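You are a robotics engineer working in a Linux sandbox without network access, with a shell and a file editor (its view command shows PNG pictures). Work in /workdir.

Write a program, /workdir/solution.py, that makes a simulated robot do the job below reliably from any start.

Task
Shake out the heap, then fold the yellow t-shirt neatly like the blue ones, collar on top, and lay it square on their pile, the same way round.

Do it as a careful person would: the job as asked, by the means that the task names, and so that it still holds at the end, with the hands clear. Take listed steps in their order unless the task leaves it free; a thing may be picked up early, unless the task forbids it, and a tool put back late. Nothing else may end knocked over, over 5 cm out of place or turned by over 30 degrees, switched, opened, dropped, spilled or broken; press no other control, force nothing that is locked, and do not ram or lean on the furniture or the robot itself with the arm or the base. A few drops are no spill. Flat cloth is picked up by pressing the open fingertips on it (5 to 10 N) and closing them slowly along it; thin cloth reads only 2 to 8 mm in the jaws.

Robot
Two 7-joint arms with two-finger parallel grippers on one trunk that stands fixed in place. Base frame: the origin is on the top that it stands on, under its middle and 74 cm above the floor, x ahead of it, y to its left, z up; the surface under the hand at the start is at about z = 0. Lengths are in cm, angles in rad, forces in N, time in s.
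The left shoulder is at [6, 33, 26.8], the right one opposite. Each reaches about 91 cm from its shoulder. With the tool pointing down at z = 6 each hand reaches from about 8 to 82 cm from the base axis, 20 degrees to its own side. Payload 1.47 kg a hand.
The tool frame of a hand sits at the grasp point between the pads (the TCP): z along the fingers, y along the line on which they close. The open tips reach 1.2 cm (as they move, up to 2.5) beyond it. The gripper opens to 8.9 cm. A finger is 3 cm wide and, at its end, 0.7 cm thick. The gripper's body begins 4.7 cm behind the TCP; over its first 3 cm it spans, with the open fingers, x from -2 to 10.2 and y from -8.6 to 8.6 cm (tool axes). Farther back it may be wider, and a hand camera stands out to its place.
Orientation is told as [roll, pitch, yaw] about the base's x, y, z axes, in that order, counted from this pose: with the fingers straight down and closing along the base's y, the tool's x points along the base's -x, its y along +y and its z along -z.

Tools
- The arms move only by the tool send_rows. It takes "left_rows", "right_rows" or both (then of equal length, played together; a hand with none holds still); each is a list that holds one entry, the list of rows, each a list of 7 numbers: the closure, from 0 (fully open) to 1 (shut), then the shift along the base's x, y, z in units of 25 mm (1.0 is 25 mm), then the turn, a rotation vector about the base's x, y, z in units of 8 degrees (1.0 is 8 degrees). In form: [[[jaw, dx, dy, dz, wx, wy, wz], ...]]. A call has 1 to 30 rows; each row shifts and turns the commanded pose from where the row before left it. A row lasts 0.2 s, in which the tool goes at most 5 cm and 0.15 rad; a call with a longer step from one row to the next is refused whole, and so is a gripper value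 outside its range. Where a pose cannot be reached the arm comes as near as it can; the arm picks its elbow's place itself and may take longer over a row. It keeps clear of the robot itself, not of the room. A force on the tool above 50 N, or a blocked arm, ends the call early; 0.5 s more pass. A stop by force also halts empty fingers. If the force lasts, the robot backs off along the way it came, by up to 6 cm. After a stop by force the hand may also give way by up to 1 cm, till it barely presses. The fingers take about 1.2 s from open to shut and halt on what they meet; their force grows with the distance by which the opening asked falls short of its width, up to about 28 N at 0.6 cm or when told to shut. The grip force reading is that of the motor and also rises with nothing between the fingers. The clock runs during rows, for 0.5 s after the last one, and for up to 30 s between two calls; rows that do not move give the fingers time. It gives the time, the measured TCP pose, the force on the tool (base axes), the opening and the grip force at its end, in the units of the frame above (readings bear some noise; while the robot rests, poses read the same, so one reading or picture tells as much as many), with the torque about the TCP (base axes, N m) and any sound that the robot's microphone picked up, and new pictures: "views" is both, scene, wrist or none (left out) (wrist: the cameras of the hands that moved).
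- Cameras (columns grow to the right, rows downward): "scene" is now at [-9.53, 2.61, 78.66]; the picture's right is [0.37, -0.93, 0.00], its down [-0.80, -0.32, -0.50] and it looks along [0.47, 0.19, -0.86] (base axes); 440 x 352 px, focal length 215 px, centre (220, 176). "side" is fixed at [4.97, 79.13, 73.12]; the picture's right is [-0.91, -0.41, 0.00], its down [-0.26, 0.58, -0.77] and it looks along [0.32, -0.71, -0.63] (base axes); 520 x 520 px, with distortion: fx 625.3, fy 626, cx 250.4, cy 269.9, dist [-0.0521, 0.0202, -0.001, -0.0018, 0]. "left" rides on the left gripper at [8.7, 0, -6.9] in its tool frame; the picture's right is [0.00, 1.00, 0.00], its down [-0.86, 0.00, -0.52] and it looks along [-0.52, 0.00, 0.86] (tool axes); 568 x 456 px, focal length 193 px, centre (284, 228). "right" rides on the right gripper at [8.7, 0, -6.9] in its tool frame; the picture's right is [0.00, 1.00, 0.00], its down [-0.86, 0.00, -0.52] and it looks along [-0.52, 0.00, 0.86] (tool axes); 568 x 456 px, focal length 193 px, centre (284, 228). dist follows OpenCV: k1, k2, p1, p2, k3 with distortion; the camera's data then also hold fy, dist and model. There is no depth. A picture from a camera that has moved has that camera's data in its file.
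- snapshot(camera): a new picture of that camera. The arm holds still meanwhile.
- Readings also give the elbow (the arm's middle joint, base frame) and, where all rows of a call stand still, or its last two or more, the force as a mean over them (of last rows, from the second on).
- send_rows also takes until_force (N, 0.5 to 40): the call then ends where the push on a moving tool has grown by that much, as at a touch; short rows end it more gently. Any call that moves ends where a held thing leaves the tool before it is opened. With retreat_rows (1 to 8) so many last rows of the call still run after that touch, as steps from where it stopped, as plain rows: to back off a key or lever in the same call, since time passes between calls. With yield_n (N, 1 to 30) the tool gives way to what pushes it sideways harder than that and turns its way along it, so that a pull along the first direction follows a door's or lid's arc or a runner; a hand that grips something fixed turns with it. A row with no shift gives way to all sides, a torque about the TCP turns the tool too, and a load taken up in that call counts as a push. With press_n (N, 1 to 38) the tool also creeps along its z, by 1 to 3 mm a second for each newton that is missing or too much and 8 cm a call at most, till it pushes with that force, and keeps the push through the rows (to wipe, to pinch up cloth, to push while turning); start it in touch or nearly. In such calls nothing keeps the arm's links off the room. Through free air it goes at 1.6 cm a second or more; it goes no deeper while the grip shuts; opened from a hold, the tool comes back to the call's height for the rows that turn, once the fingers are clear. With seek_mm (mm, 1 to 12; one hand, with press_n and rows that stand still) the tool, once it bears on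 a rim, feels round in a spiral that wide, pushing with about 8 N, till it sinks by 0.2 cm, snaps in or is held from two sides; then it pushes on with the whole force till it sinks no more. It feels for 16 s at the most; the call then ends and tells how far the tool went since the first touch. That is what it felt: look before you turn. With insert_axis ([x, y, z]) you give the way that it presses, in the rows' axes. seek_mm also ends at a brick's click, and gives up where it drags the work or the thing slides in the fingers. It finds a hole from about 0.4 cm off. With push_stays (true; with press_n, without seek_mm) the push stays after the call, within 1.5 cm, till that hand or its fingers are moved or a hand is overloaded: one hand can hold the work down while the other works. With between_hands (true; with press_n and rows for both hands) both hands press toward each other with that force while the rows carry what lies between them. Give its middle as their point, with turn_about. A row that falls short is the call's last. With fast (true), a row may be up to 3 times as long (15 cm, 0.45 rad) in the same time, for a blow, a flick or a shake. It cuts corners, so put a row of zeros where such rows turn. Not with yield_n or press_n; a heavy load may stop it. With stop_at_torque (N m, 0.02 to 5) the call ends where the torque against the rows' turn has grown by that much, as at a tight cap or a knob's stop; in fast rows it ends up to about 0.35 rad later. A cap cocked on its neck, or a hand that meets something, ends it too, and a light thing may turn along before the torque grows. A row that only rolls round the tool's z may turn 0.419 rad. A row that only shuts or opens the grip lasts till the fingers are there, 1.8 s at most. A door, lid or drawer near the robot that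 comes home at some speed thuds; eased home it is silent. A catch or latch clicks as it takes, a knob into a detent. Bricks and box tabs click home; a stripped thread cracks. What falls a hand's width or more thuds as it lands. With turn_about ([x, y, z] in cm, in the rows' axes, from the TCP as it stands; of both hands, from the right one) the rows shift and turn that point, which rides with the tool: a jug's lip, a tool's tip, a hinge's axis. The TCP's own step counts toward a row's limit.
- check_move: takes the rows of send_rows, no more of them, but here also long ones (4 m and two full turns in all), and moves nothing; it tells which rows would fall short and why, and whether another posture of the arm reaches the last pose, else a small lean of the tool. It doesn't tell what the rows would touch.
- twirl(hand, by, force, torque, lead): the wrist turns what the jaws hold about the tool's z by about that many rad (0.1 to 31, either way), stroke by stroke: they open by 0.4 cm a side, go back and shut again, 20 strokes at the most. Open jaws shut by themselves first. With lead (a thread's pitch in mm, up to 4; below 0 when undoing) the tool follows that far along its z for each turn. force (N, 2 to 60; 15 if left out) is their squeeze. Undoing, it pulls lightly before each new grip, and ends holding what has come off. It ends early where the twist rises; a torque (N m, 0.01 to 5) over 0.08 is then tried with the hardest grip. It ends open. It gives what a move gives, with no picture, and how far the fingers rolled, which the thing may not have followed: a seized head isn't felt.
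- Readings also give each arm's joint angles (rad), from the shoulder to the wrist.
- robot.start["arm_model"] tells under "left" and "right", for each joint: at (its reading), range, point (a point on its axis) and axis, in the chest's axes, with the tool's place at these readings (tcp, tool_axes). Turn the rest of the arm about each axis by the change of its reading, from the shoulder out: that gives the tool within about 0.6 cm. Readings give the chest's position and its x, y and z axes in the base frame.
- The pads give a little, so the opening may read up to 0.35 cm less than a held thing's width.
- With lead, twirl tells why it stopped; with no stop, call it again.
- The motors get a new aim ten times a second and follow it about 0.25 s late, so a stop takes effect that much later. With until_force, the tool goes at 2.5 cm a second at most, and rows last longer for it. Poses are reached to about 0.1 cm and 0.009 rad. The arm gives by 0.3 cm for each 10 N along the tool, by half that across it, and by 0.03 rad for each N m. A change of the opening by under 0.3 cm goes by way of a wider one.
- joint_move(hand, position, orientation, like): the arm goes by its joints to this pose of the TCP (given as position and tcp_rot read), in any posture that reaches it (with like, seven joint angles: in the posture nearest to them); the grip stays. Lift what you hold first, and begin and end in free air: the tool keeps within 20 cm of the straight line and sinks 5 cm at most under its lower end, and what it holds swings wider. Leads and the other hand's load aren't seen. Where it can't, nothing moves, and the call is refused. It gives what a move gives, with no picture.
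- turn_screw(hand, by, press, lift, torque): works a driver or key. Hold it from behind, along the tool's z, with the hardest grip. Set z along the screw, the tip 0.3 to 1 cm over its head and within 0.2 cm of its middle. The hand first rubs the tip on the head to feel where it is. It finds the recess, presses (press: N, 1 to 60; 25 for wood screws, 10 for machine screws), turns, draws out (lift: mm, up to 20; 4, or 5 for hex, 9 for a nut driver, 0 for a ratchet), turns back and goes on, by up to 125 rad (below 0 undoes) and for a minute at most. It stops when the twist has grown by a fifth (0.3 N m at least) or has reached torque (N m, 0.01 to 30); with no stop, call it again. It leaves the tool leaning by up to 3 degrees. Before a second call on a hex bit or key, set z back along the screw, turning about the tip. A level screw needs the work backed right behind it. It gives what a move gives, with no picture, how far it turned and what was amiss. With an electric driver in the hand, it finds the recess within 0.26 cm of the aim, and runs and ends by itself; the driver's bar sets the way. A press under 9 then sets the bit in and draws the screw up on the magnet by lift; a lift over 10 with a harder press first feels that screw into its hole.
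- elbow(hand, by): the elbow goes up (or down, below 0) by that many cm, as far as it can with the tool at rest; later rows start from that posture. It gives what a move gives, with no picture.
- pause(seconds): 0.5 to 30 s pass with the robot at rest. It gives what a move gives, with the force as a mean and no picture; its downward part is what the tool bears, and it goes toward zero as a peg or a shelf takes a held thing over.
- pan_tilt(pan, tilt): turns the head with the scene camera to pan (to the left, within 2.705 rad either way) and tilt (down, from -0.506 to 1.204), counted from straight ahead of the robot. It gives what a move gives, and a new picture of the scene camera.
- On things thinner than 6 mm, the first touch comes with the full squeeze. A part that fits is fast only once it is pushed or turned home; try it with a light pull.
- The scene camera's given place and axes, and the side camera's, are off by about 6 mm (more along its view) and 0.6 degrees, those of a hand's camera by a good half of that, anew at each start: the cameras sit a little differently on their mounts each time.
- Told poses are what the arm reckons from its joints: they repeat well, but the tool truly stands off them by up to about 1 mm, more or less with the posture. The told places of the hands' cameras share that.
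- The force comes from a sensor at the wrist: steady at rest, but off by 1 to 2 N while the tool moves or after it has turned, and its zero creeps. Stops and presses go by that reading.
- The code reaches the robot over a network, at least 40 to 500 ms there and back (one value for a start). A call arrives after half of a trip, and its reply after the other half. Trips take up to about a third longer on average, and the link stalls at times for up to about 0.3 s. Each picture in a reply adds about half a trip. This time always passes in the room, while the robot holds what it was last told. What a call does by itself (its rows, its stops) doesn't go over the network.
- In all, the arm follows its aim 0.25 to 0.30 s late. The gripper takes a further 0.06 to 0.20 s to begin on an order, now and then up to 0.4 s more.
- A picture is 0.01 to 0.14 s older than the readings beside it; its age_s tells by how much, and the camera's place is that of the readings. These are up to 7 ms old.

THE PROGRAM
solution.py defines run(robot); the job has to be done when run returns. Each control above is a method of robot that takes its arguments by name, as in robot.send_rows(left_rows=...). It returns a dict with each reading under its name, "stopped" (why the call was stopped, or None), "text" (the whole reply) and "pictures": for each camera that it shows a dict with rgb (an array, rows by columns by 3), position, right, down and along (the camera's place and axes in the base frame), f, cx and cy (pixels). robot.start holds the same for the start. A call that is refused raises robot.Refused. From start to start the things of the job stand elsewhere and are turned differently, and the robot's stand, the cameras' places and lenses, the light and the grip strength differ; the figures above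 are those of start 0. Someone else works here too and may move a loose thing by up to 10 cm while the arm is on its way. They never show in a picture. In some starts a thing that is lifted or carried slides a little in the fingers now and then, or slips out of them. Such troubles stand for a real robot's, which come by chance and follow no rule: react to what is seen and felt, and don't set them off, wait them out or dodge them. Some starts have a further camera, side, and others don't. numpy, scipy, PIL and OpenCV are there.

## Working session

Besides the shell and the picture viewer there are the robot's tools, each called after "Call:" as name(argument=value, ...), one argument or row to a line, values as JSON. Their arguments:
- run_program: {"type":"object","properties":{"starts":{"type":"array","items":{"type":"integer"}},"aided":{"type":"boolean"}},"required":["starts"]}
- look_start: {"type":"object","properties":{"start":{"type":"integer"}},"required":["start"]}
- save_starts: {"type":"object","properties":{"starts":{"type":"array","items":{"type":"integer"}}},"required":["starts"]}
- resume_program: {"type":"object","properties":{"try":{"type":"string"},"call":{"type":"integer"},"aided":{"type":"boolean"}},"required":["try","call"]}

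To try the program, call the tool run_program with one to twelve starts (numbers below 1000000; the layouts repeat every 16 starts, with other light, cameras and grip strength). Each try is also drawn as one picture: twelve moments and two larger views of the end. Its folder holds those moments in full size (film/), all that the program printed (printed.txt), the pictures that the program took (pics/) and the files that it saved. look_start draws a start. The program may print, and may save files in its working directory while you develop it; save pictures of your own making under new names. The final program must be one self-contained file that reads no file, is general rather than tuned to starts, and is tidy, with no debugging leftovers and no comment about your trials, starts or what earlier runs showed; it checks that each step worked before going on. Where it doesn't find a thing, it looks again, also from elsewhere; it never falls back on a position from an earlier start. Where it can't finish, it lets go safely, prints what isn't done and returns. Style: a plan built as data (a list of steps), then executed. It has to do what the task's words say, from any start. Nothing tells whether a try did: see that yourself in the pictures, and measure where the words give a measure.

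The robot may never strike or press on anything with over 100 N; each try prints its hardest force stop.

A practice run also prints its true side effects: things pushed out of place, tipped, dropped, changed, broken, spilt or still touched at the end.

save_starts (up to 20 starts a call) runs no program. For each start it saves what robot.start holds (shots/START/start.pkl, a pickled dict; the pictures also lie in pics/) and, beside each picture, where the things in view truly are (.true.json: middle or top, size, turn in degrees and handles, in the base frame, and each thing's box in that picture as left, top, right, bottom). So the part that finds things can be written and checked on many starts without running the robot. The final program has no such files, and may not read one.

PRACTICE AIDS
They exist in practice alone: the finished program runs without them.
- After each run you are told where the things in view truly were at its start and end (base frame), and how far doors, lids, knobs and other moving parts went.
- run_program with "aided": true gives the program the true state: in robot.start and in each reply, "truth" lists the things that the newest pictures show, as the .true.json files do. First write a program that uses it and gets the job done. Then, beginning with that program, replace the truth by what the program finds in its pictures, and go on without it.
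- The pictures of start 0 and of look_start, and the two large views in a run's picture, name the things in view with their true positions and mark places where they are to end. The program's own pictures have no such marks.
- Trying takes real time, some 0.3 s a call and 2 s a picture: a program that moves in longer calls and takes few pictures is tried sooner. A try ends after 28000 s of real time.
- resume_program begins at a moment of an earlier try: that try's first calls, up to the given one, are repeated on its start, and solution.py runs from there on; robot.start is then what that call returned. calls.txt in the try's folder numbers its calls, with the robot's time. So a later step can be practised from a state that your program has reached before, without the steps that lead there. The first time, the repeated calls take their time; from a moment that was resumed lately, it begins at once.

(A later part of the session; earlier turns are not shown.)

View /workdir/view/a.png

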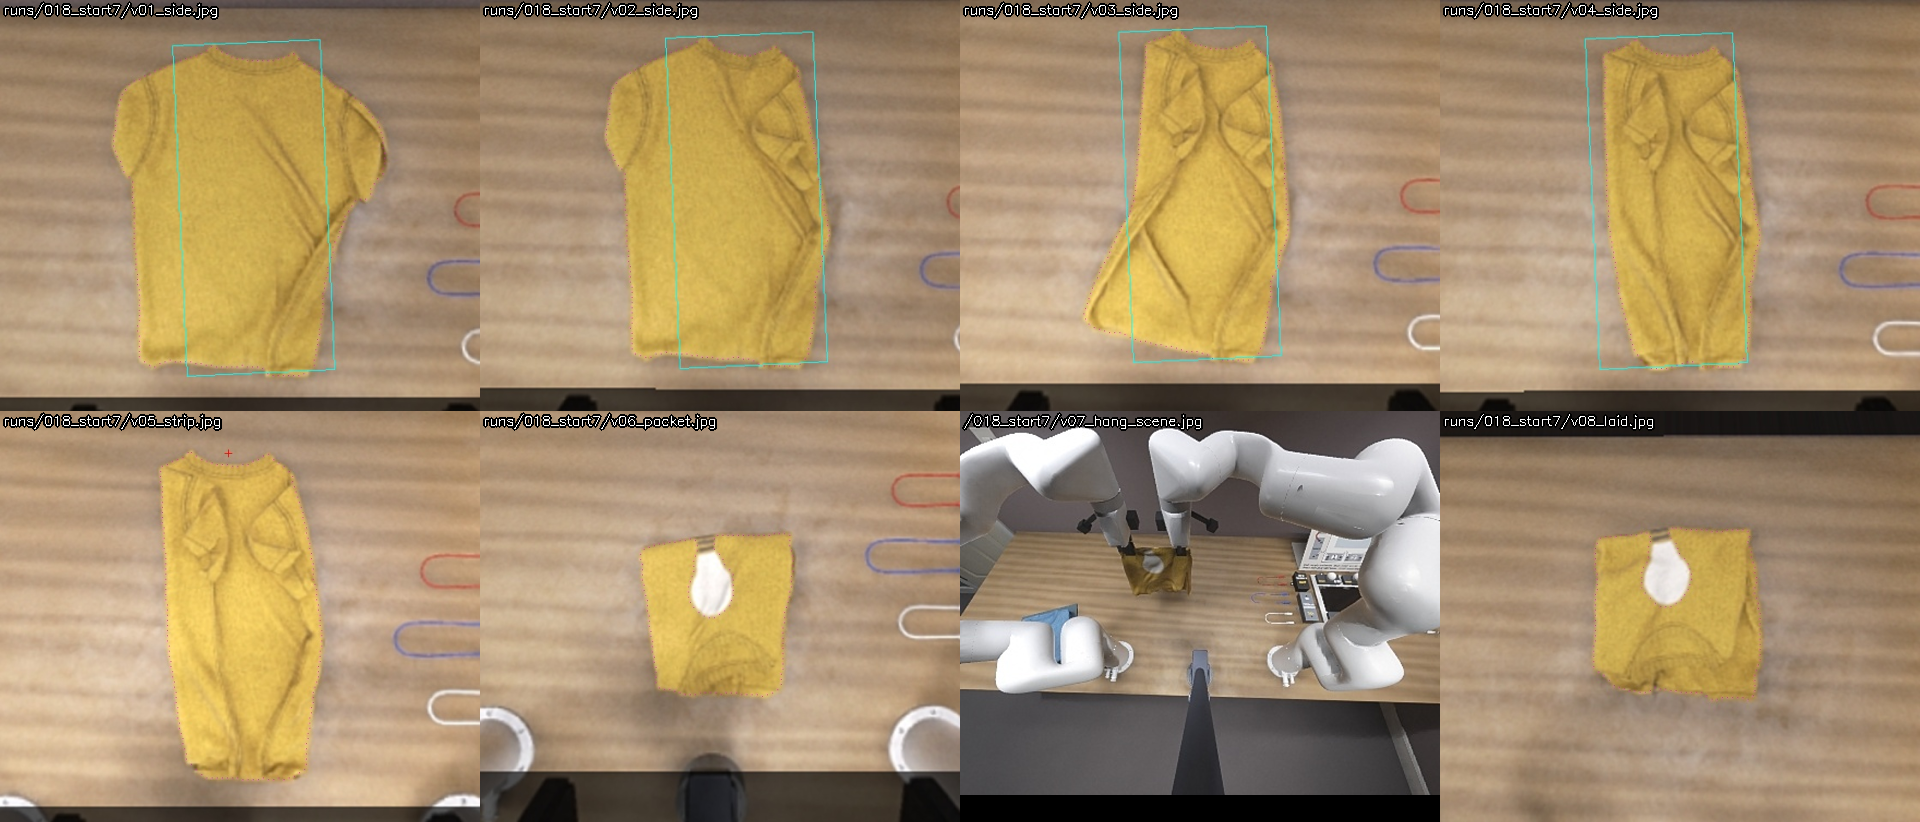

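```bash
cd /workdir && ls . src tools runs && wc -l src/*.py && cat src/head.py src/arms.py src/pics.py src/dev.py
```

```text
.:
__pycache__
pics
runs
shots
solution.py
src
start0
tools
view

runs:
002_start1
003_start1
004_start1
005_start1
005_start2
005_start3
005_start4
006_start3
007_start0
007_start1
007_start11
007_start12
007_start13
007_start15
007_start2
007_start3
007_start5
007_start7
007_start8
007_start9
008_start0
008_start1
008_start11
008_start12
008_start13
008_start15
008_start2
008_start3
008_start5
008_start7
008_start8
008_start9
009_start7
010_start7
011_start7
012_start7
013_start7
014_start7
015_start7
016_start7
017_start7
018_start7

src:
arms.py
base.py
core.py
dev.py
exp1.py
exp2.py
exp3.py
exp4.py
exp5.py
exp6.py
exp7.py
exp8.py
exp9.py
explib.py
head.py
pics.py
tail.py

tools:
build.sh
fake.py
mont.py
ortho.py
seg0.py
sheet.py
  144 src/arms.py
   47 src/base.py
  233 src/core.py
   26 src/dev.py
   80 src/exp1.py
  120 src/exp2.py
   61 src/exp3.py
   32 src/exp4.py
   36 src/exp5.py
   21 src/exp6.py
   25 src/exp7.py
   49 src/exp8.py
   56 src/exp9.py
   62 src/explib.py
   37 src/head.py
   94 src/pics.py
    5 src/tail.py
 1128 total
import math

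import cv2
import numpy as np
from scipy import ndimage
from scipy.spatial.transform import Rotation

HANDS = ("left", "right")
SIDE = {"left": 1, "right": -1}
SHOULDER = {"left": np.array([6.0, 33.0]), "right": np.array([6.0, -33.0])}


def unit(v):
    v = np.asarray(v, float)
    return v / max(np.linalg.norm(v), 1e-9)


def heading(v):
    return math.atan2(v[1], v[0])


def direction(angle):
    return np.array([math.cos(angle), math.sin(angle)])


def wrap(angle):
    return (angle + math.pi) % (2 * math.pi) - math.pi


def across(v):
    return np.array([-v[1], v[0]])


def at(xy, z):
    return np.array([xy[0], xy[1], z], float)


# ---------------------------------------------------------------- arms

SHOULDER_Z, TIP, TIP_TO_WRIST, WRIST_OFFSET = 26.8, 2.5, 27.2, 7.6
WRIST_RANGE = (15.0, 62.0)
LEANS = np.array(sorted(np.arange(-0.6, 1.3, 0.01), key=abs))


class Setback(Exception):
    """A step did not work; the hands let go and the job is taken up again from a fresh look."""


def bearing(hand, xy):
    return heading(np.asarray(xy[:2]) - SHOULDER[hand])


def needed_lean(hand, p):
    """The least lean of the fingers, away from the shoulder, with which their tips reach p; None if none does."""
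    out = np.linalg.norm(p[:2] - SHOULDER[hand]) - TIP_TO_WRIST * np.sin(LEANS) - WRIST_OFFSET * np.cos(LEANS)
    up = p[2] - SHOULDER_Z + TIP_TO_WRIST * np.cos(LEANS) - WRIST_OFFSET * np.sin(LEANS)
    span = np.hypot(out, up)
    fits = (span < WRIST_RANGE[1]) & (span > WRIST_RANGE[0]) & (out > 11.0)
    return float(LEANS[np.argmax(fits)]) if fits.any() else None


class Pose:
    """Where the shut fingertips are, the heading of the hand's camera side, the closure, and a nod toward that side."""

    def __init__(self, p, yaw, jaw, nod=0.0):
        self.p, self.yaw, self.jaw, self.nod = np.array(p, float), yaw, jaw, nod

    def but(self, **changes):
        return Pose(**{**vars(self), **changes})

    def toward(self, other, s):
        return Pose(*(a + s * (b - a) for a, b in zip(vars(self).values(), vars(other).values())))

    def tool(self, hand):
        """The TCP's place and turn, leaning as far as the reach asks."""
        lean = needed_lean(hand, self.p)
        if lean is None:
            raise Setback(f"the {hand} hand cannot reach {self.p.round()}")
        tilt = lean * direction(bearing(hand, self.p)) + self.nod * direction(self.yaw)
        turn = Rotation.from_rotvec([tilt[1], -tilt[0], 0.0]) * Rotation.from_rotvec([0.0, 0.0, self.yaw - math.pi])
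        return self.p + turn.apply([0.0, 0.0, TIP]), turn


def wound(hand, xy, yaw):
    """The same heading, counted so that the wrist is within its range there."""
    return bearing(hand, xy) + wrap(yaw - bearing(hand, xy))


class Arms:
    """Keeps the commanded poses and turns waypoints into rows."""

    def __init__(self, robot):
        self.robot, self.reply = robot, robot.start
        self.pose, self.aim = {}, {}
        for hand in HANDS:
            self.adopt(hand, 1.0 if self.opening(hand) < 1.5 else max(1 - self.opening(hand) / 8.9, 0.0))

    def opening(self, hand):
        return self.reply[hand + "_opening"]

    def force(self, hand):
        return np.array(self.reply[hand + "_contact_force"], float)

    def measured(self, hand):
        return np.array(self.reply[hand + "_position"], float), Rotation.from_euler("xyz", self.reply[hand + "_tcp_rot"])

    def adopt(self, hand, jaw):
        """Takes the measured pose as the commanded one."""
        place, turn = self.aim[hand] = self.measured(hand)
        fingers = turn.apply([0.0, 0.0, -1.0])
        tilt = unit(fingers[:2]) * math.atan2(np.linalg.norm(fingers[:2]), -fingers[2])
        yaw = (Rotation.from_rotvec([-tilt[1], tilt[0], 0.0]) * turn).as_rotvec()[2] + math.pi
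        near = bearing(hand, place) + SIDE[hand] * self.reply[hand + "_joint angles"][6]
        self.pose[hand] = Pose(place + TIP * fingers, near + wrap(yaw - near), jaw)

    def rows(self, path, hands, step, turn_step):
        """Cuts a path into rows: a list of {hand: (row, pose, aim)}."""
        poses, aims, rows = dict(self.pose), dict(self.aim), []
        for point in path:
            goal = {h: point.get(h, poses[h]) for h in hands}
            count = point.get("rows", 1)
            while True:
                part, last, excess = [], aims, 0.0
                for i in range(1, count + 1):
                    now = {h: poses[h].toward(goal[h], i / count) for h in hands}
                    tools = {h: self.blend(h, poses[h], aims[h], now[h].tool(h), 1 - i / count) for h in hands}
                    entry = {}
                    for h in hands:
                        shift, turn = tools[h][0] - last[h][0], (tools[h][1] * last[h][1].inv()).as_rotvec()
                        excess = max(excess, np.linalg.norm(shift) / point.get("step", step),
                                     np.linalg.norm(turn) / turn_step)
                        row = [float(x) for x in (now[h].jaw, *(shift / 2.5), *(turn / math.radians(8)))]
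                        entry[h] = (row, now[h], tools[h])
                    part.append(entry)
                    last = tools
                if excess <= 1.0:
                    break
                count = max(count + 1, int(count * min(excess, 8.0) * 0.9))
            rows += part
            poses, aims = {**poses, **goal}, {**aims, **last}
        return rows

    @staticmethod
    def blend(hand, start, aim, tool, share):
        """Adds a share of the difference between the start's aim and its pose, so that it fades along a move."""
        place, turn = start.tool(hand)
        rest = (aim[1] * turn.inv()).as_rotvec()
        return tool[0] + share * (aim[0] - place), Rotation.from_rotvec(share * rest) * tool[1]

    def follow(self, path, step=4.8, touching=False, views=None, **options):
        """Goes through waypoints, each {hand: Pose} with an optional "rows" or "step"."""
        hands = [h for h in HANDS if any(h in point for point in path)]
        rows = self.rows(path, hands, step, 0.44 if options.get("fast") else 0.147)
        for first in range(0, len(rows), 30):
            part = rows[first:first + 30]
            shown = {"views": views} if views and first + 30 >= len(rows) else {}
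            self.reply = self.robot.send_rows(**{h + "_rows": [[entry[h][0] for entry in part]] for h in hands},
                                              **options, **shown)
            trace_reply(self.reply)
            short = []
            for h in hands:
                _, self.pose[h], self.aim[h] = part[-1][h]
                place, turn = self.measured(h)
                miss = np.linalg.norm(place - self.aim[h][0]), (turn * self.aim[h][1].inv()).magnitude()
                if self.reply["stopped"] or miss[0] > (1.8 if touching else 0.7) or miss[1] > 0.08:
                    trace("off", h, np.round(miss, 2), self.pose[h].p.round(1), [l for l in self.reply["text"].split("\n") if ": [" not in l and not l.startswith(("left_", "right_", "time"))])
                    self.adopt(h, self.pose[h].jaw)
                    short += [h] if miss[0] > 2.5 or miss[1] > 0.25 else []
            if self.reply["stopped"] and "until_force" in options:
                return False
            if self.reply["stopped"] or short:
                raise Setback(self.reply["stopped"] or f"the {short[0]} arm fell short")
        return True

    def shifted(self, hands, by=(0, 0, 0), **changes):
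        return {h: self.pose[h].but(p=self.pose[h].p + by, **changes) for h in hands}

    def raised(self, hands, z):
        return {h: self.pose[h].but(p=at(self.pose[h].p, max(z, self.pose[h].p[2]))) for h in hands}


# ---------------------------------------------------------------- pictures

CELL = 0.25
X_TOP, Y_LEFT, MAP_SHAPE = 85.0, 125.0, (420, 720)


def cells_to_xy(cells):
    """(column, row) of the table map to base x, y."""
    cells = np.asarray(cells, float)
    return np.stack([X_TOP - CELL * cells[..., 1], Y_LEFT - CELL * cells[..., 0]], -1)


def xy_to_cells(xy):
    xy = np.asarray(xy, float)
    return np.stack([(Y_LEFT - xy[..., 1]) / CELL, (X_TOP - xy[..., 0]) / CELL], -1)


MAP_XY = cells_to_xy(np.stack(np.meshgrid(np.arange(MAP_SHAPE[1]), np.arange(MAP_SHAPE[0])), -1))


def project(picture, points):
    d = np.asarray(points, float) - np.asarray(picture["position"])
    depth = np.maximum(d @ np.asarray(picture["along"]), 1e-3)
    u = picture["cx"] + picture["f"] * (d @ np.asarray(picture["right"])) / depth
    v = picture["cy"] + picture["f"] * (d @ np.asarray(picture["down"])) / depth
    return np.stack([u, v], -1) - 0.5


class View:
    """A picture laid onto a level plane, as a map of the table."""

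    def __init__(self, picture, z=0.5, on_hand=True):
        self.picture = picture
        uv = project(picture, np.dstack([MAP_XY, np.full(MAP_SHAPE, z)])).astype(np.float32)
        rgb = np.asarray(picture["rgb"], np.float32)
        clear = np.ones(rgb.shape[:2], np.uint8)
        if on_hand:
            clear[int(picture["cy"] + 0.16 * picture["f"]):] = 0
        self.seen = cv2.remap(clear, uv[..., 0], uv[..., 1], cv2.INTER_NEAREST) > 0
        self.rgb = cv2.remap(rgb, uv[..., 0], uv[..., 1], cv2.INTER_LINEAR, borderMode=cv2.BORDER_REPLICATE)
        r, g, b = np.moveaxis(np.log(cv2.GaussianBlur(self.rgb, (0, 0), 0.8) + 8), 2, 0)
        self.yellow, self.warm = (g - b) - 0.7 * (r - g), r - b
        table = self.seen & (MAP_XY[..., 0] > 0) & (MAP_XY[..., 0] < 65) & (self.warm > 0.25)
        self.wood_yellow = float(np.percentile(self.yellow[table], 40)) if table.any() else 0.2
        self.wood_warm = float(np.percentile(self.warm[table], 40)) if table.any() else 0.6

    def shirt(self):
        return largest(self.seen & (self.yellow > self.wood_yellow + 0.2), 40.0)

    def pile(self):
        return largest(self.seen & (self.warm < -0.22), 150.0)


def disc(radius):
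    size = 2 * int(round(radius / CELL)) + 1
    return cv2.getStructuringElement(cv2.MORPH_ELLIPSE, (size, size))


def largest(mask, least_area):
    """The largest patch of a mask with its holes filled, as a Shape, or None."""
    mask = cv2.morphologyEx(mask.astype(np.uint8), cv2.MORPH_CLOSE, disc(0.5))
    mask = cv2.morphologyEx(mask, cv2.MORPH_OPEN, disc(0.25))
    count, labels, stats, _ = cv2.connectedComponentsWithStats(mask)
    if count < 2 or stats[1:, cv2.CC_STAT_AREA].max() * CELL ** 2 < least_area:
        return None
    return Shape(ndimage.binary_fill_holes(labels == 1 + np.argmax(stats[1:, cv2.CC_STAT_AREA])))


class Shape:
    """A patch on the table map."""

    def __init__(self, mask):
        self.mask = mask
        self.points = MAP_XY[mask]
        self.area = len(self.points) * CELL ** 2
        self.centre = self.points.mean(0)
        contours, _ = cv2.findContours(mask.astype(np.uint8), cv2.RETR_EXTERNAL, cv2.CHAIN_APPROX_NONE)
        self.outline = cells_to_xy(max(contours, key=len)[:, 0])

    def outward(self, tip, radius=5.0):
        near = self.points[np.linalg.norm(self.points - tip, axis=1) < radius]
        return unit(tip - near.mean(0))

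    def farthest_from(self, xy):
        return self.outline[np.argmax(np.linalg.norm(self.outline - xy, axis=1))]

    def loose_end(self):
        """The point of the outline that sticks out farthest from the bulk."""
        bulk = cv2.morphologyEx(self.mask.astype(np.uint8), cv2.MORPH_OPEN, disc(4.5))
        if not bulk.any():
            return self.farthest_from(self.centre)
        away = ndimage.distance_transform_edt(bulk == 0)
        cells = np.rint(xy_to_cells(self.outline)).astype(int)
        return self.outline[np.argmax(away[cells[:, 1], cells[:, 0]])]
import time as _time, pickle as _pickle
_T0=_time.time(); _LOG=open('log.txt','w'); _N=[0]
def trace(*a):
    print(*a,file=_LOG); _LOG.flush()
def true_shirt(r):
    for t in r.get('truth') or []:
        if t['name']=='yellow t-shirt': return t
def trace_reply(r):
    _N[0]+=1
    f=lambda v:' '.join(f'{x:.1f}' for x in v)
    trace(f"  #{_N[0]} r{_time.time()-_T0:.0f} t{r['time_s']}",r['stopped'] or '',*[f"{h[0].upper()}[{f(r[h+'_position'])}] F[{f(r[h+'_contact_force'])}] o{r[h+'_opening']} j7 {r[h+'_joint angles'][6]:.1f} ez{r[h+'_elbow'][2]:.0f}" for h in('left','right')])
    t=true_shirt(r)
    if t: trace('       T',*['['+f(c)+']' for c in t['own_corners']],'n['+f(t['neck'])+']',t['lies_open'],t['top_z'])
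_K=[0]
def keep(tag,view,marks=(),shape=None,lines=(),reply=None):
    _K[0]+=1
    im=np.clip(view.rgb[...,::-1],0,255).astype(np.uint8); im[~view.seen]//=3
    im=cv2.resize(im,None,fx=2,fy=2,interpolation=cv2.INTER_CUBIC)
    px=lambda p:np.rint(xy_to_cells(np.asarray(p)[...,:2])*2+0.5).astype(np.int32)
    if shape is not None: im[tuple(px(shape.outline[::3])[:,::-1].T)]=(255,0,255)
    for l in lines: cv2.polylines(im,[px(l)],True,(255,255,0),1)
    for m in marks: cv2.drawMarker(im,tuple(map(int,px(m))),(0,0,255),0,9,1)
    c=shape.centre if shape is not None else np.array([40,20.])
    a=px(c); im=np.pad(im,((300,300),(300,300),(0,0)))[a[1]+300-240:a[1]+300+240,a[0]+300-280:a[0]+300+280]
    cv2.imwrite(f'v{_K[0]:02d}_{tag}.jpg',im)
    _pickle.dump((view.picture,reply.get('truth') if reply else None),open(f'v{_K[0]:02d}_{tag}.pkl','wb'))
```

```bash
cd /workdir && cat src/explib.py src/tail.py src/exp2.py
```

```text
PINCH_JAW=0.5
PARK={'left':Pose([34,58,30],0.8,0.0),'right':Pose([32,-22,38],-0.3,0.0)}
def look(a,centre,z=42,plane=0.5):
    p=at(centre+np.array([-8,0]),z)
    if np.linalg.norm(p[:2]-SHOULDER['left'])<24: p[0]=6+math.sqrt(24**2-(p[1]-33)**2)
    q=at([30,min(centre[1]-40,-15)],38)
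    a.follow([a.raised(HANDS,12),{'left':Pose(p,wound('left',p,0.0),0.0,0.2),'right':Pose(q,-0.6,0.0)}],views='both')
    return View(a.reply['pictures']['left'],plane)
def pick_yaw(hand,xy,closing,prefer):
    c=[wound(hand,xy,closing+s*math.pi/2) for s in(1,-1)]
    return min(c,key=lambda y:abs(wrap(y-prefer))+10*(abs(y-bearing(hand,xy))>2.9))
def pinch(a,grips,floor=0.0,jaw=PINCH_JAW,press=9.0):
    """grips: hand -> (anchor, inward, yaw)"""
    half=8.9*(1-jaw)/2
    for attempt in range(3):
        st={h:P-half*n for h,(P,n,y) in grips.items()}
        a.follow([{h:Pose(at(st[h],floor+(9 if attempt==0 else 4)),g[2],jaw) for h,g in grips.items()},{h:Pose(at(st[h],floor+3.5),g[2],jaw) for h,g in grips.items()}])
        f0={h:a.force(h)[2] for h in grips}
        z={h:floor+1.3*abs(math.sin(needed_lean(h,at(st[h],0))))-0.4 for h in grips}
        for k in range(4):
            a.follow([{**{h:a.pose[h].but(p=at(st[h],z[h])) for h in grips},'rows':3 if k==0 else 1}],touching=True)
            err={h:press-(a.force(h)[2]-f0[h]) for h in grips}
            z={h:z[h]-0.06*err[h] for h in grips}
            if max(err.values())<4: break
        a.follow([{h:a.pose[h].but(p=at(st[h],z[h])) for h in grips},{**{h:Pose(at(g[0]-0.2*g[1],z[h]+0.25),g[2],1.0) for h,g in grips.items()},'rows':7},{**{h:Pose(at(g[0]-0.2*g[1],z[h]+0.35),g[2],1.0) for h,g in grips.items()},'rows':3}],touching=True)
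        grips={h:(P+n,n,y) for h,(P,n,y) in grips.items() if a.opening(h)<0.12}
        if not grips: return
        trace('missed',list(grips))
        a.follow([a.shifted(grips,[0,0,4])],touching=True)
    raise Setback('no grip')
def release(a,hands,jaw=0.6):
    a.follow([{h:a.pose[h].but(jaw=jaw) for h in hands}],touching=True)
    a.follow([a.shifted(hands,[0,0,9])])
def flip(a,hand,edge,n,excess,bite,prefer,allow=0.5):
    P=edge+bite*n; r=excess-bite; F=P+r*n
    y=pick_yaw(hand,P,heading(n),prefer)
    pinch(a,{hand:(P,n,y)})
    end=F+(r-allow)*n
    a.follow([{hand:Pose(at(P+0.35*r*n,0.6*r+0.5),y,1.0)},{hand:Pose(at(F,0.85*r+0.5),y,1.0)},{hand:Pose(at(end-0.3*r*n,0.5*r+1),y,1.0)},{hand:Pose(at(end,1.5),y,1.0)}],step=2,touching=True)
    release(a,[hand])
def frame(s,axis):
    for _ in range(3):
        n=across(axis); u=s.outline@axis; w=s.outline@n; lo,hi=u.min(),u.max(); L=hi-lo
        mids=[]
        for f in np.linspace(0.08,0.5,10):
            k=abs(u-lo-f*L)<0.5; mids.append((lo+f*L,(w[k].max()+w[k].min())/2))
        w0=np.mean([m[1] for m in mids]); tips=[np.argmax(u-100*(sg*(w-w0)<1)) for sg in(1,-1)]; hi=u[tips].mean(); mids+=[(hi,w[tips].mean())]*6
        mids=np.array(mids); b,c0=np.polyfit(mids[:,0],mids[:,1],1)
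        top=hi*axis+(b*hi+c0)*n; axis=unit(axis+b*n)
    return top,axis,L
def local(s,top,axis):
    d=s.outline-top; return -d@axis,d@across(axis)

def raw(tag,reply,cams):
    for c in cams:
        if c in reply['pictures']: cv2.imwrite(f'v{_K[0]:02d}_{tag}_{c}.jpg',np.asarray(reply['pictures'][c]['rgb'])[...,::-1])
def rect(s,axis):
    (cx,cy),(w,h),ang=cv2.minAreaRect(s.outline.astype(np.float32))
    ax=max((direction(math.radians(ang)+k*math.pi/2) for k in range(4)),key=lambda d:d@axis)
    u=s.outline@ax; v=s.outline@across(ax)
    return np.array([cx,cy]),ax,u.max()-u.min(),v.max()-v.min()
def box(c,ax,L,W): return [c+i*L/2*ax+j*W/2*across(ax) for i,j in((1,1),(1,-1),(-1,-1),(-1,1))]
_run=run
def run(robot):
    try: _run(robot)
    except Exception as e:
        import traceback; trace('FAIL',repr(e),traceback.format_exc()[-500:])
PINCH_JAW=0.5
def look(a,centre):
    p=at(centre+[-8,0],42)
    if np.linalg.norm(p[:2]-SHOULDER['left'])<24: p[0]=6+math.sqrt(24**2-(p[1]-33)**2)
    q=at([30,min(centre[1]-40,-15)],38)
    a.follow([a.raised(HANDS,9),{'left':Pose(p,wound('left',p,0.0),0.0,0.2),'right':Pose(q,-1.2,0.0)}],views='wrist')
    return View(a.reply['pictures']['left'])
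def grip_yaw(hand,xy,yaw,turn,later,outward_cost=0.0):
    lean=needed_lean(hand,at(xy,0))
    if lean is None: raise Setback('reach')
    if abs(lean)>0.08:
        b=bearing(hand,xy); off=wrap(2*(yaw-b))/2; lim=0.08/abs(lean)
        yaw=yaw-off+float(np.clip(off,-lim,lim))
    best=None
    for flip in (0,math.pi):
        y0=wound(hand,xy,yaw+flip); y1=y0+turn
        m=max(abs(y0-bearing(hand,xy)),abs(y1-bearing(hand,later)))
        m=max(m-2.4,0)*10+(1 if flip else 0)
        if lean<-0.02 and abs(y0-bearing(hand,xy))>1.8: m+=20
        if best is None or m<best[0]: best=(m,y0)
    return best[1]
def pinch(a,grips,over=9,jaw=PINCH_JAW):
    a.follow([{h:Pose(at(xy,over),yaw,jaw) for h,(xy,yaw) in grips.items()},
              {h:Pose(at(xy,3.0),yaw,jaw) for h,(xy,yaw) in grips.items()}])
    z={h:1.3*abs(math.sin(needed_lean(h,at(xy,0))))-0.4 for h,(xy,yaw) in grips.items()}
    a.follow([{**{h:a.pose[h].but(p=at(a.pose[h].p,z[h])) for h in grips},'rows':3}],touching=True)
    a.follow([{**a.shifted(grips,[0,0,0.25],jaw=1.0),'rows':5},{**a.shifted(grips,[0,0,0.35],jaw=1.0),'rows':3}],touching=True)
def shake(a,hands,by,n=2,**kw):
    here=a.shifted(hands); there=a.shifted(hands,np.array(by))
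    a.follow([there,there,here,here]*n,step=14.5,fast=True,**kw)
class Bar:
    """two hands as the ends of a level bar"""
    def __init__(s,a):
        s.a=a; l,r=a.pose['left'],a.pose['right']
        s.mid=(l.p+r.p)/2; s.head=heading(l.p-r.p); s.width=np.linalg.norm((l.p-r.p)[:2])
        s.rel={h:a.pose[h].yaw-s.head for h in HANDS}
    def poses(s,mid,head,width):
        return {h:Pose(np.array(mid)+SIDE[h]*width/2*at(direction(head),0),head+s.rel[h],1.0) for h in HANDS}
    def to(s,mid=None,head=None,width=None):
        mid=s.mid if mid is None else np.array(mid,float); head=s.head if head is None else s.head+wrap(head-s.head); width=width or s.width
        n=max(1,math.ceil(abs(head-s.head)/0.44))
        path=[s.poses(s.mid+(mid-s.mid)*i/n,s.head+(head-s.head)*i/n,s.width+(width-s.width)*i/n) for i in range(1,n+1)]
        s.mid,s.head,s.width=mid,head,width
        return path
def stretch(a,most,ease=0.6):
    b=Bar(a); a.follow(b.to(width=b.width+most),step=0.4,until_force=1.5)
    b=Bar(a); trace('stretched',b.width); b.width-=ease; return b
def release(a,hands):
    a.follow([{h:a.pose[h].but(jaw=PINCH_JAW) for h in hands}],touching=True)
def lay(a,b,end,way,length,drag=3):
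    """the bar ends at `end`, having moved along `way`"""
    start=end-way*(length+drag)
    path=b.to(at(start,length+4))+b.to(at(start+way*6,length-3))+b.to(at(end-way*3,4))+b.to(at(end,1.2))
    a.follow(path,step=4)
    release(a,HANDS)
def two_pinch(a,pts,yaws,head,mid):
    h0=heading(pts['left']-pts['right']); turn=wrap(head-h0); W=np.linalg.norm(pts['left']-pts['right'])
    pinch(a,{h:(pts[h],grip_yaw(h,pts[h],yaws[h],turn,mid+SIDE[h]*W/2*direction(head))) for h in HANDS})
def run(robot):
    a=Arms(robot)
    T=robot.start['truth']; yr=[t for t in T if t['name']=='blue link lead'][0]; far=68.4+yr['centre'][0]-29.8; yr=yr['corners'][0][1]
    var=int(round(true_shirt(robot.start)['centre'][0]*10))
    d={297:7,312:5,292:7,334:9,301:11,280:13,252:9,250:9,313:7,258:7,263:11,367:5,298:13,306:9,354:7,325:11}[var]; trace('variant',d)
    c=max(yr+19,0)
    views=[View(p,3.0,k!='scene') for k,p in robot.start['pictures'].items() if k!='side']
    heap=max((s for s in (v.shirt() for v in views) if s),key=lambda s:s.area)
    v=look(a,heap.centre+[0,-4]); s=v.shirt(); tip=s.loose_end(); out=s.outward(tip); g=tip-2*out
    keep('heap',v,[tip,g],s,reply=a.reply)
    ys=max(yr+4,-10)
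    A=np.array([44 if ys<0 else 41,min(ys+28,32)])
    a.follow([{'left':Pose(at(A+[-6,36],30),1.3,0.0)}])
    y0=grip_yaw('right',g,heading(out),0,A)
    pinch(a,{'right':(g,y0)})
    back=unit(np.array([28,A[1]-34])-A); y1=y0+wrap(heading(back)-heading(out))
    a.follow([a.shifted(['right'],[0,0,10]),{'right':Pose(at(A,59),y1,1.0)}])
    shake(a,['right'],[0,0,-8])
    p=at(A-back*4,30)
    a.follow([{'right':Pose(at(A-back*2,55),y1,1.0)},{'right':Pose(at(A+back*5,48),y1,1.0)},{'right':Pose(at(A+back*36,20),y1,1.0)}],step=4)
    a.follow([{'left':Pose(p,wound('left',p,heading(-back)),PINCH_JAW)}],views='wrist')
    v=View(a.reply['pictures']['left']); s=v.shirt(); tip=s.outline[np.argmin(s.outline@back)]; out=s.outward(tip); g=tip-2*out
    keep('line',v,[tip,g],s,reply=a.reply)
    head=math.radians(75); end=np.array([25,ys])+26*direction(head); mid=end+[10,0]
    yl=grip_yaw('left',g,heading(-back)+0.5*wrap(heading(out)-heading(-back)),wrap(head-heading(-back)),mid+26*direction(head))
    pinch(a,{'left':(g,yl)})
    a.follow([a.shifted(['left'],[0,0,20])],touching=True)
    b=Bar(a); a.follow(b.to(at(mid,40),head,48))
    b=stretch(a,12)
    shake(a,HANDS,[10,0,3],views='both')
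    lay(a,b,end,across(direction(head)),32)
    v=look(a,np.array([41,ys+22])); s=v.shirt(); t=true_shirt(a.reply)
    i=int(np.argmin(np.linalg.norm(s.outline-t['neck'][:2],axis=1))); n=len(s.outline)
    sh=[]
    for sg in(1,-1):
        j=i
        while np.linalg.norm(s.outline[j%n]-s.outline[i])<5.8+d*0.95 and abs(j-i)<n//3: j+=sg
        e=s.outline[j%n]; o=s.outward(e,4); sh.append((e-1.5*o,o))
    S1=np.array(t['own_corners'][2][:2]); sh.sort(key=lambda q:np.linalg.norm(q[0]-S1))
    pts={'left':sh[0][0],'right':sh[1][0]}; h0=heading(pts['left']-pts['right'])
    keep('diag',v,list(pts.values()),s,reply=a.reply)
    mid=np.array([36,c])
    two_pinch(a,pts,{'left':h0,'right':h0+math.pi},math.pi/2,mid)
    b=Bar(a); a.follow(b.to(at(b.mid+0.5*at(s.centre-b.mid[:2],0),30),width=b.width-1)+b.to(at(mid,50),math.pi/2))
    b=stretch(a,6)
    shake(a,HANDS,[9,0,0],views='both')
    lay(a,b,np.array([far-7,c]),np.array([1,0]),43,drag=1)
    v=look(a,np.array([42,c])); s=v.shirt(); keep('flat',v,[],s,reply=a.reply); trace('area',s.area)
    # hem hold
    cs={h:s.outline[np.argmax(s.outline@[-1,SIDE[h]*0.6])] for h in HANDS}
    pts={h:cs[h]-2*s.outward(cs[h]) for h in HANDS}; h0=heading(pts['left']-pts['right'])
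    two_pinch(a,pts,{'left':h0,'right':h0+math.pi},math.pi/2,mid)
    b=Bar(a); a.follow(b.to(at([40,c],30),width=b.width-1)+b.to(at([44,c],50),math.pi/2))
    b=stretch(a,6)
    shake(a,HANDS,[-9,0,0],views='both')
    lay(a,b,np.array([far-49,c]),np.array([-1,0]),44,drag=1)
    v=look(a,np.array([42,c])); s=v.shirt(); keep('hem',v,list(pts.values()),s,reply=a.reply); trace('area',s.area)
_run=run
def run(robot):
    try: _run(robot)
    except Exception as e:
        import traceback; trace('FAIL',repr(e),traceback.format_exc()[-500:])
```

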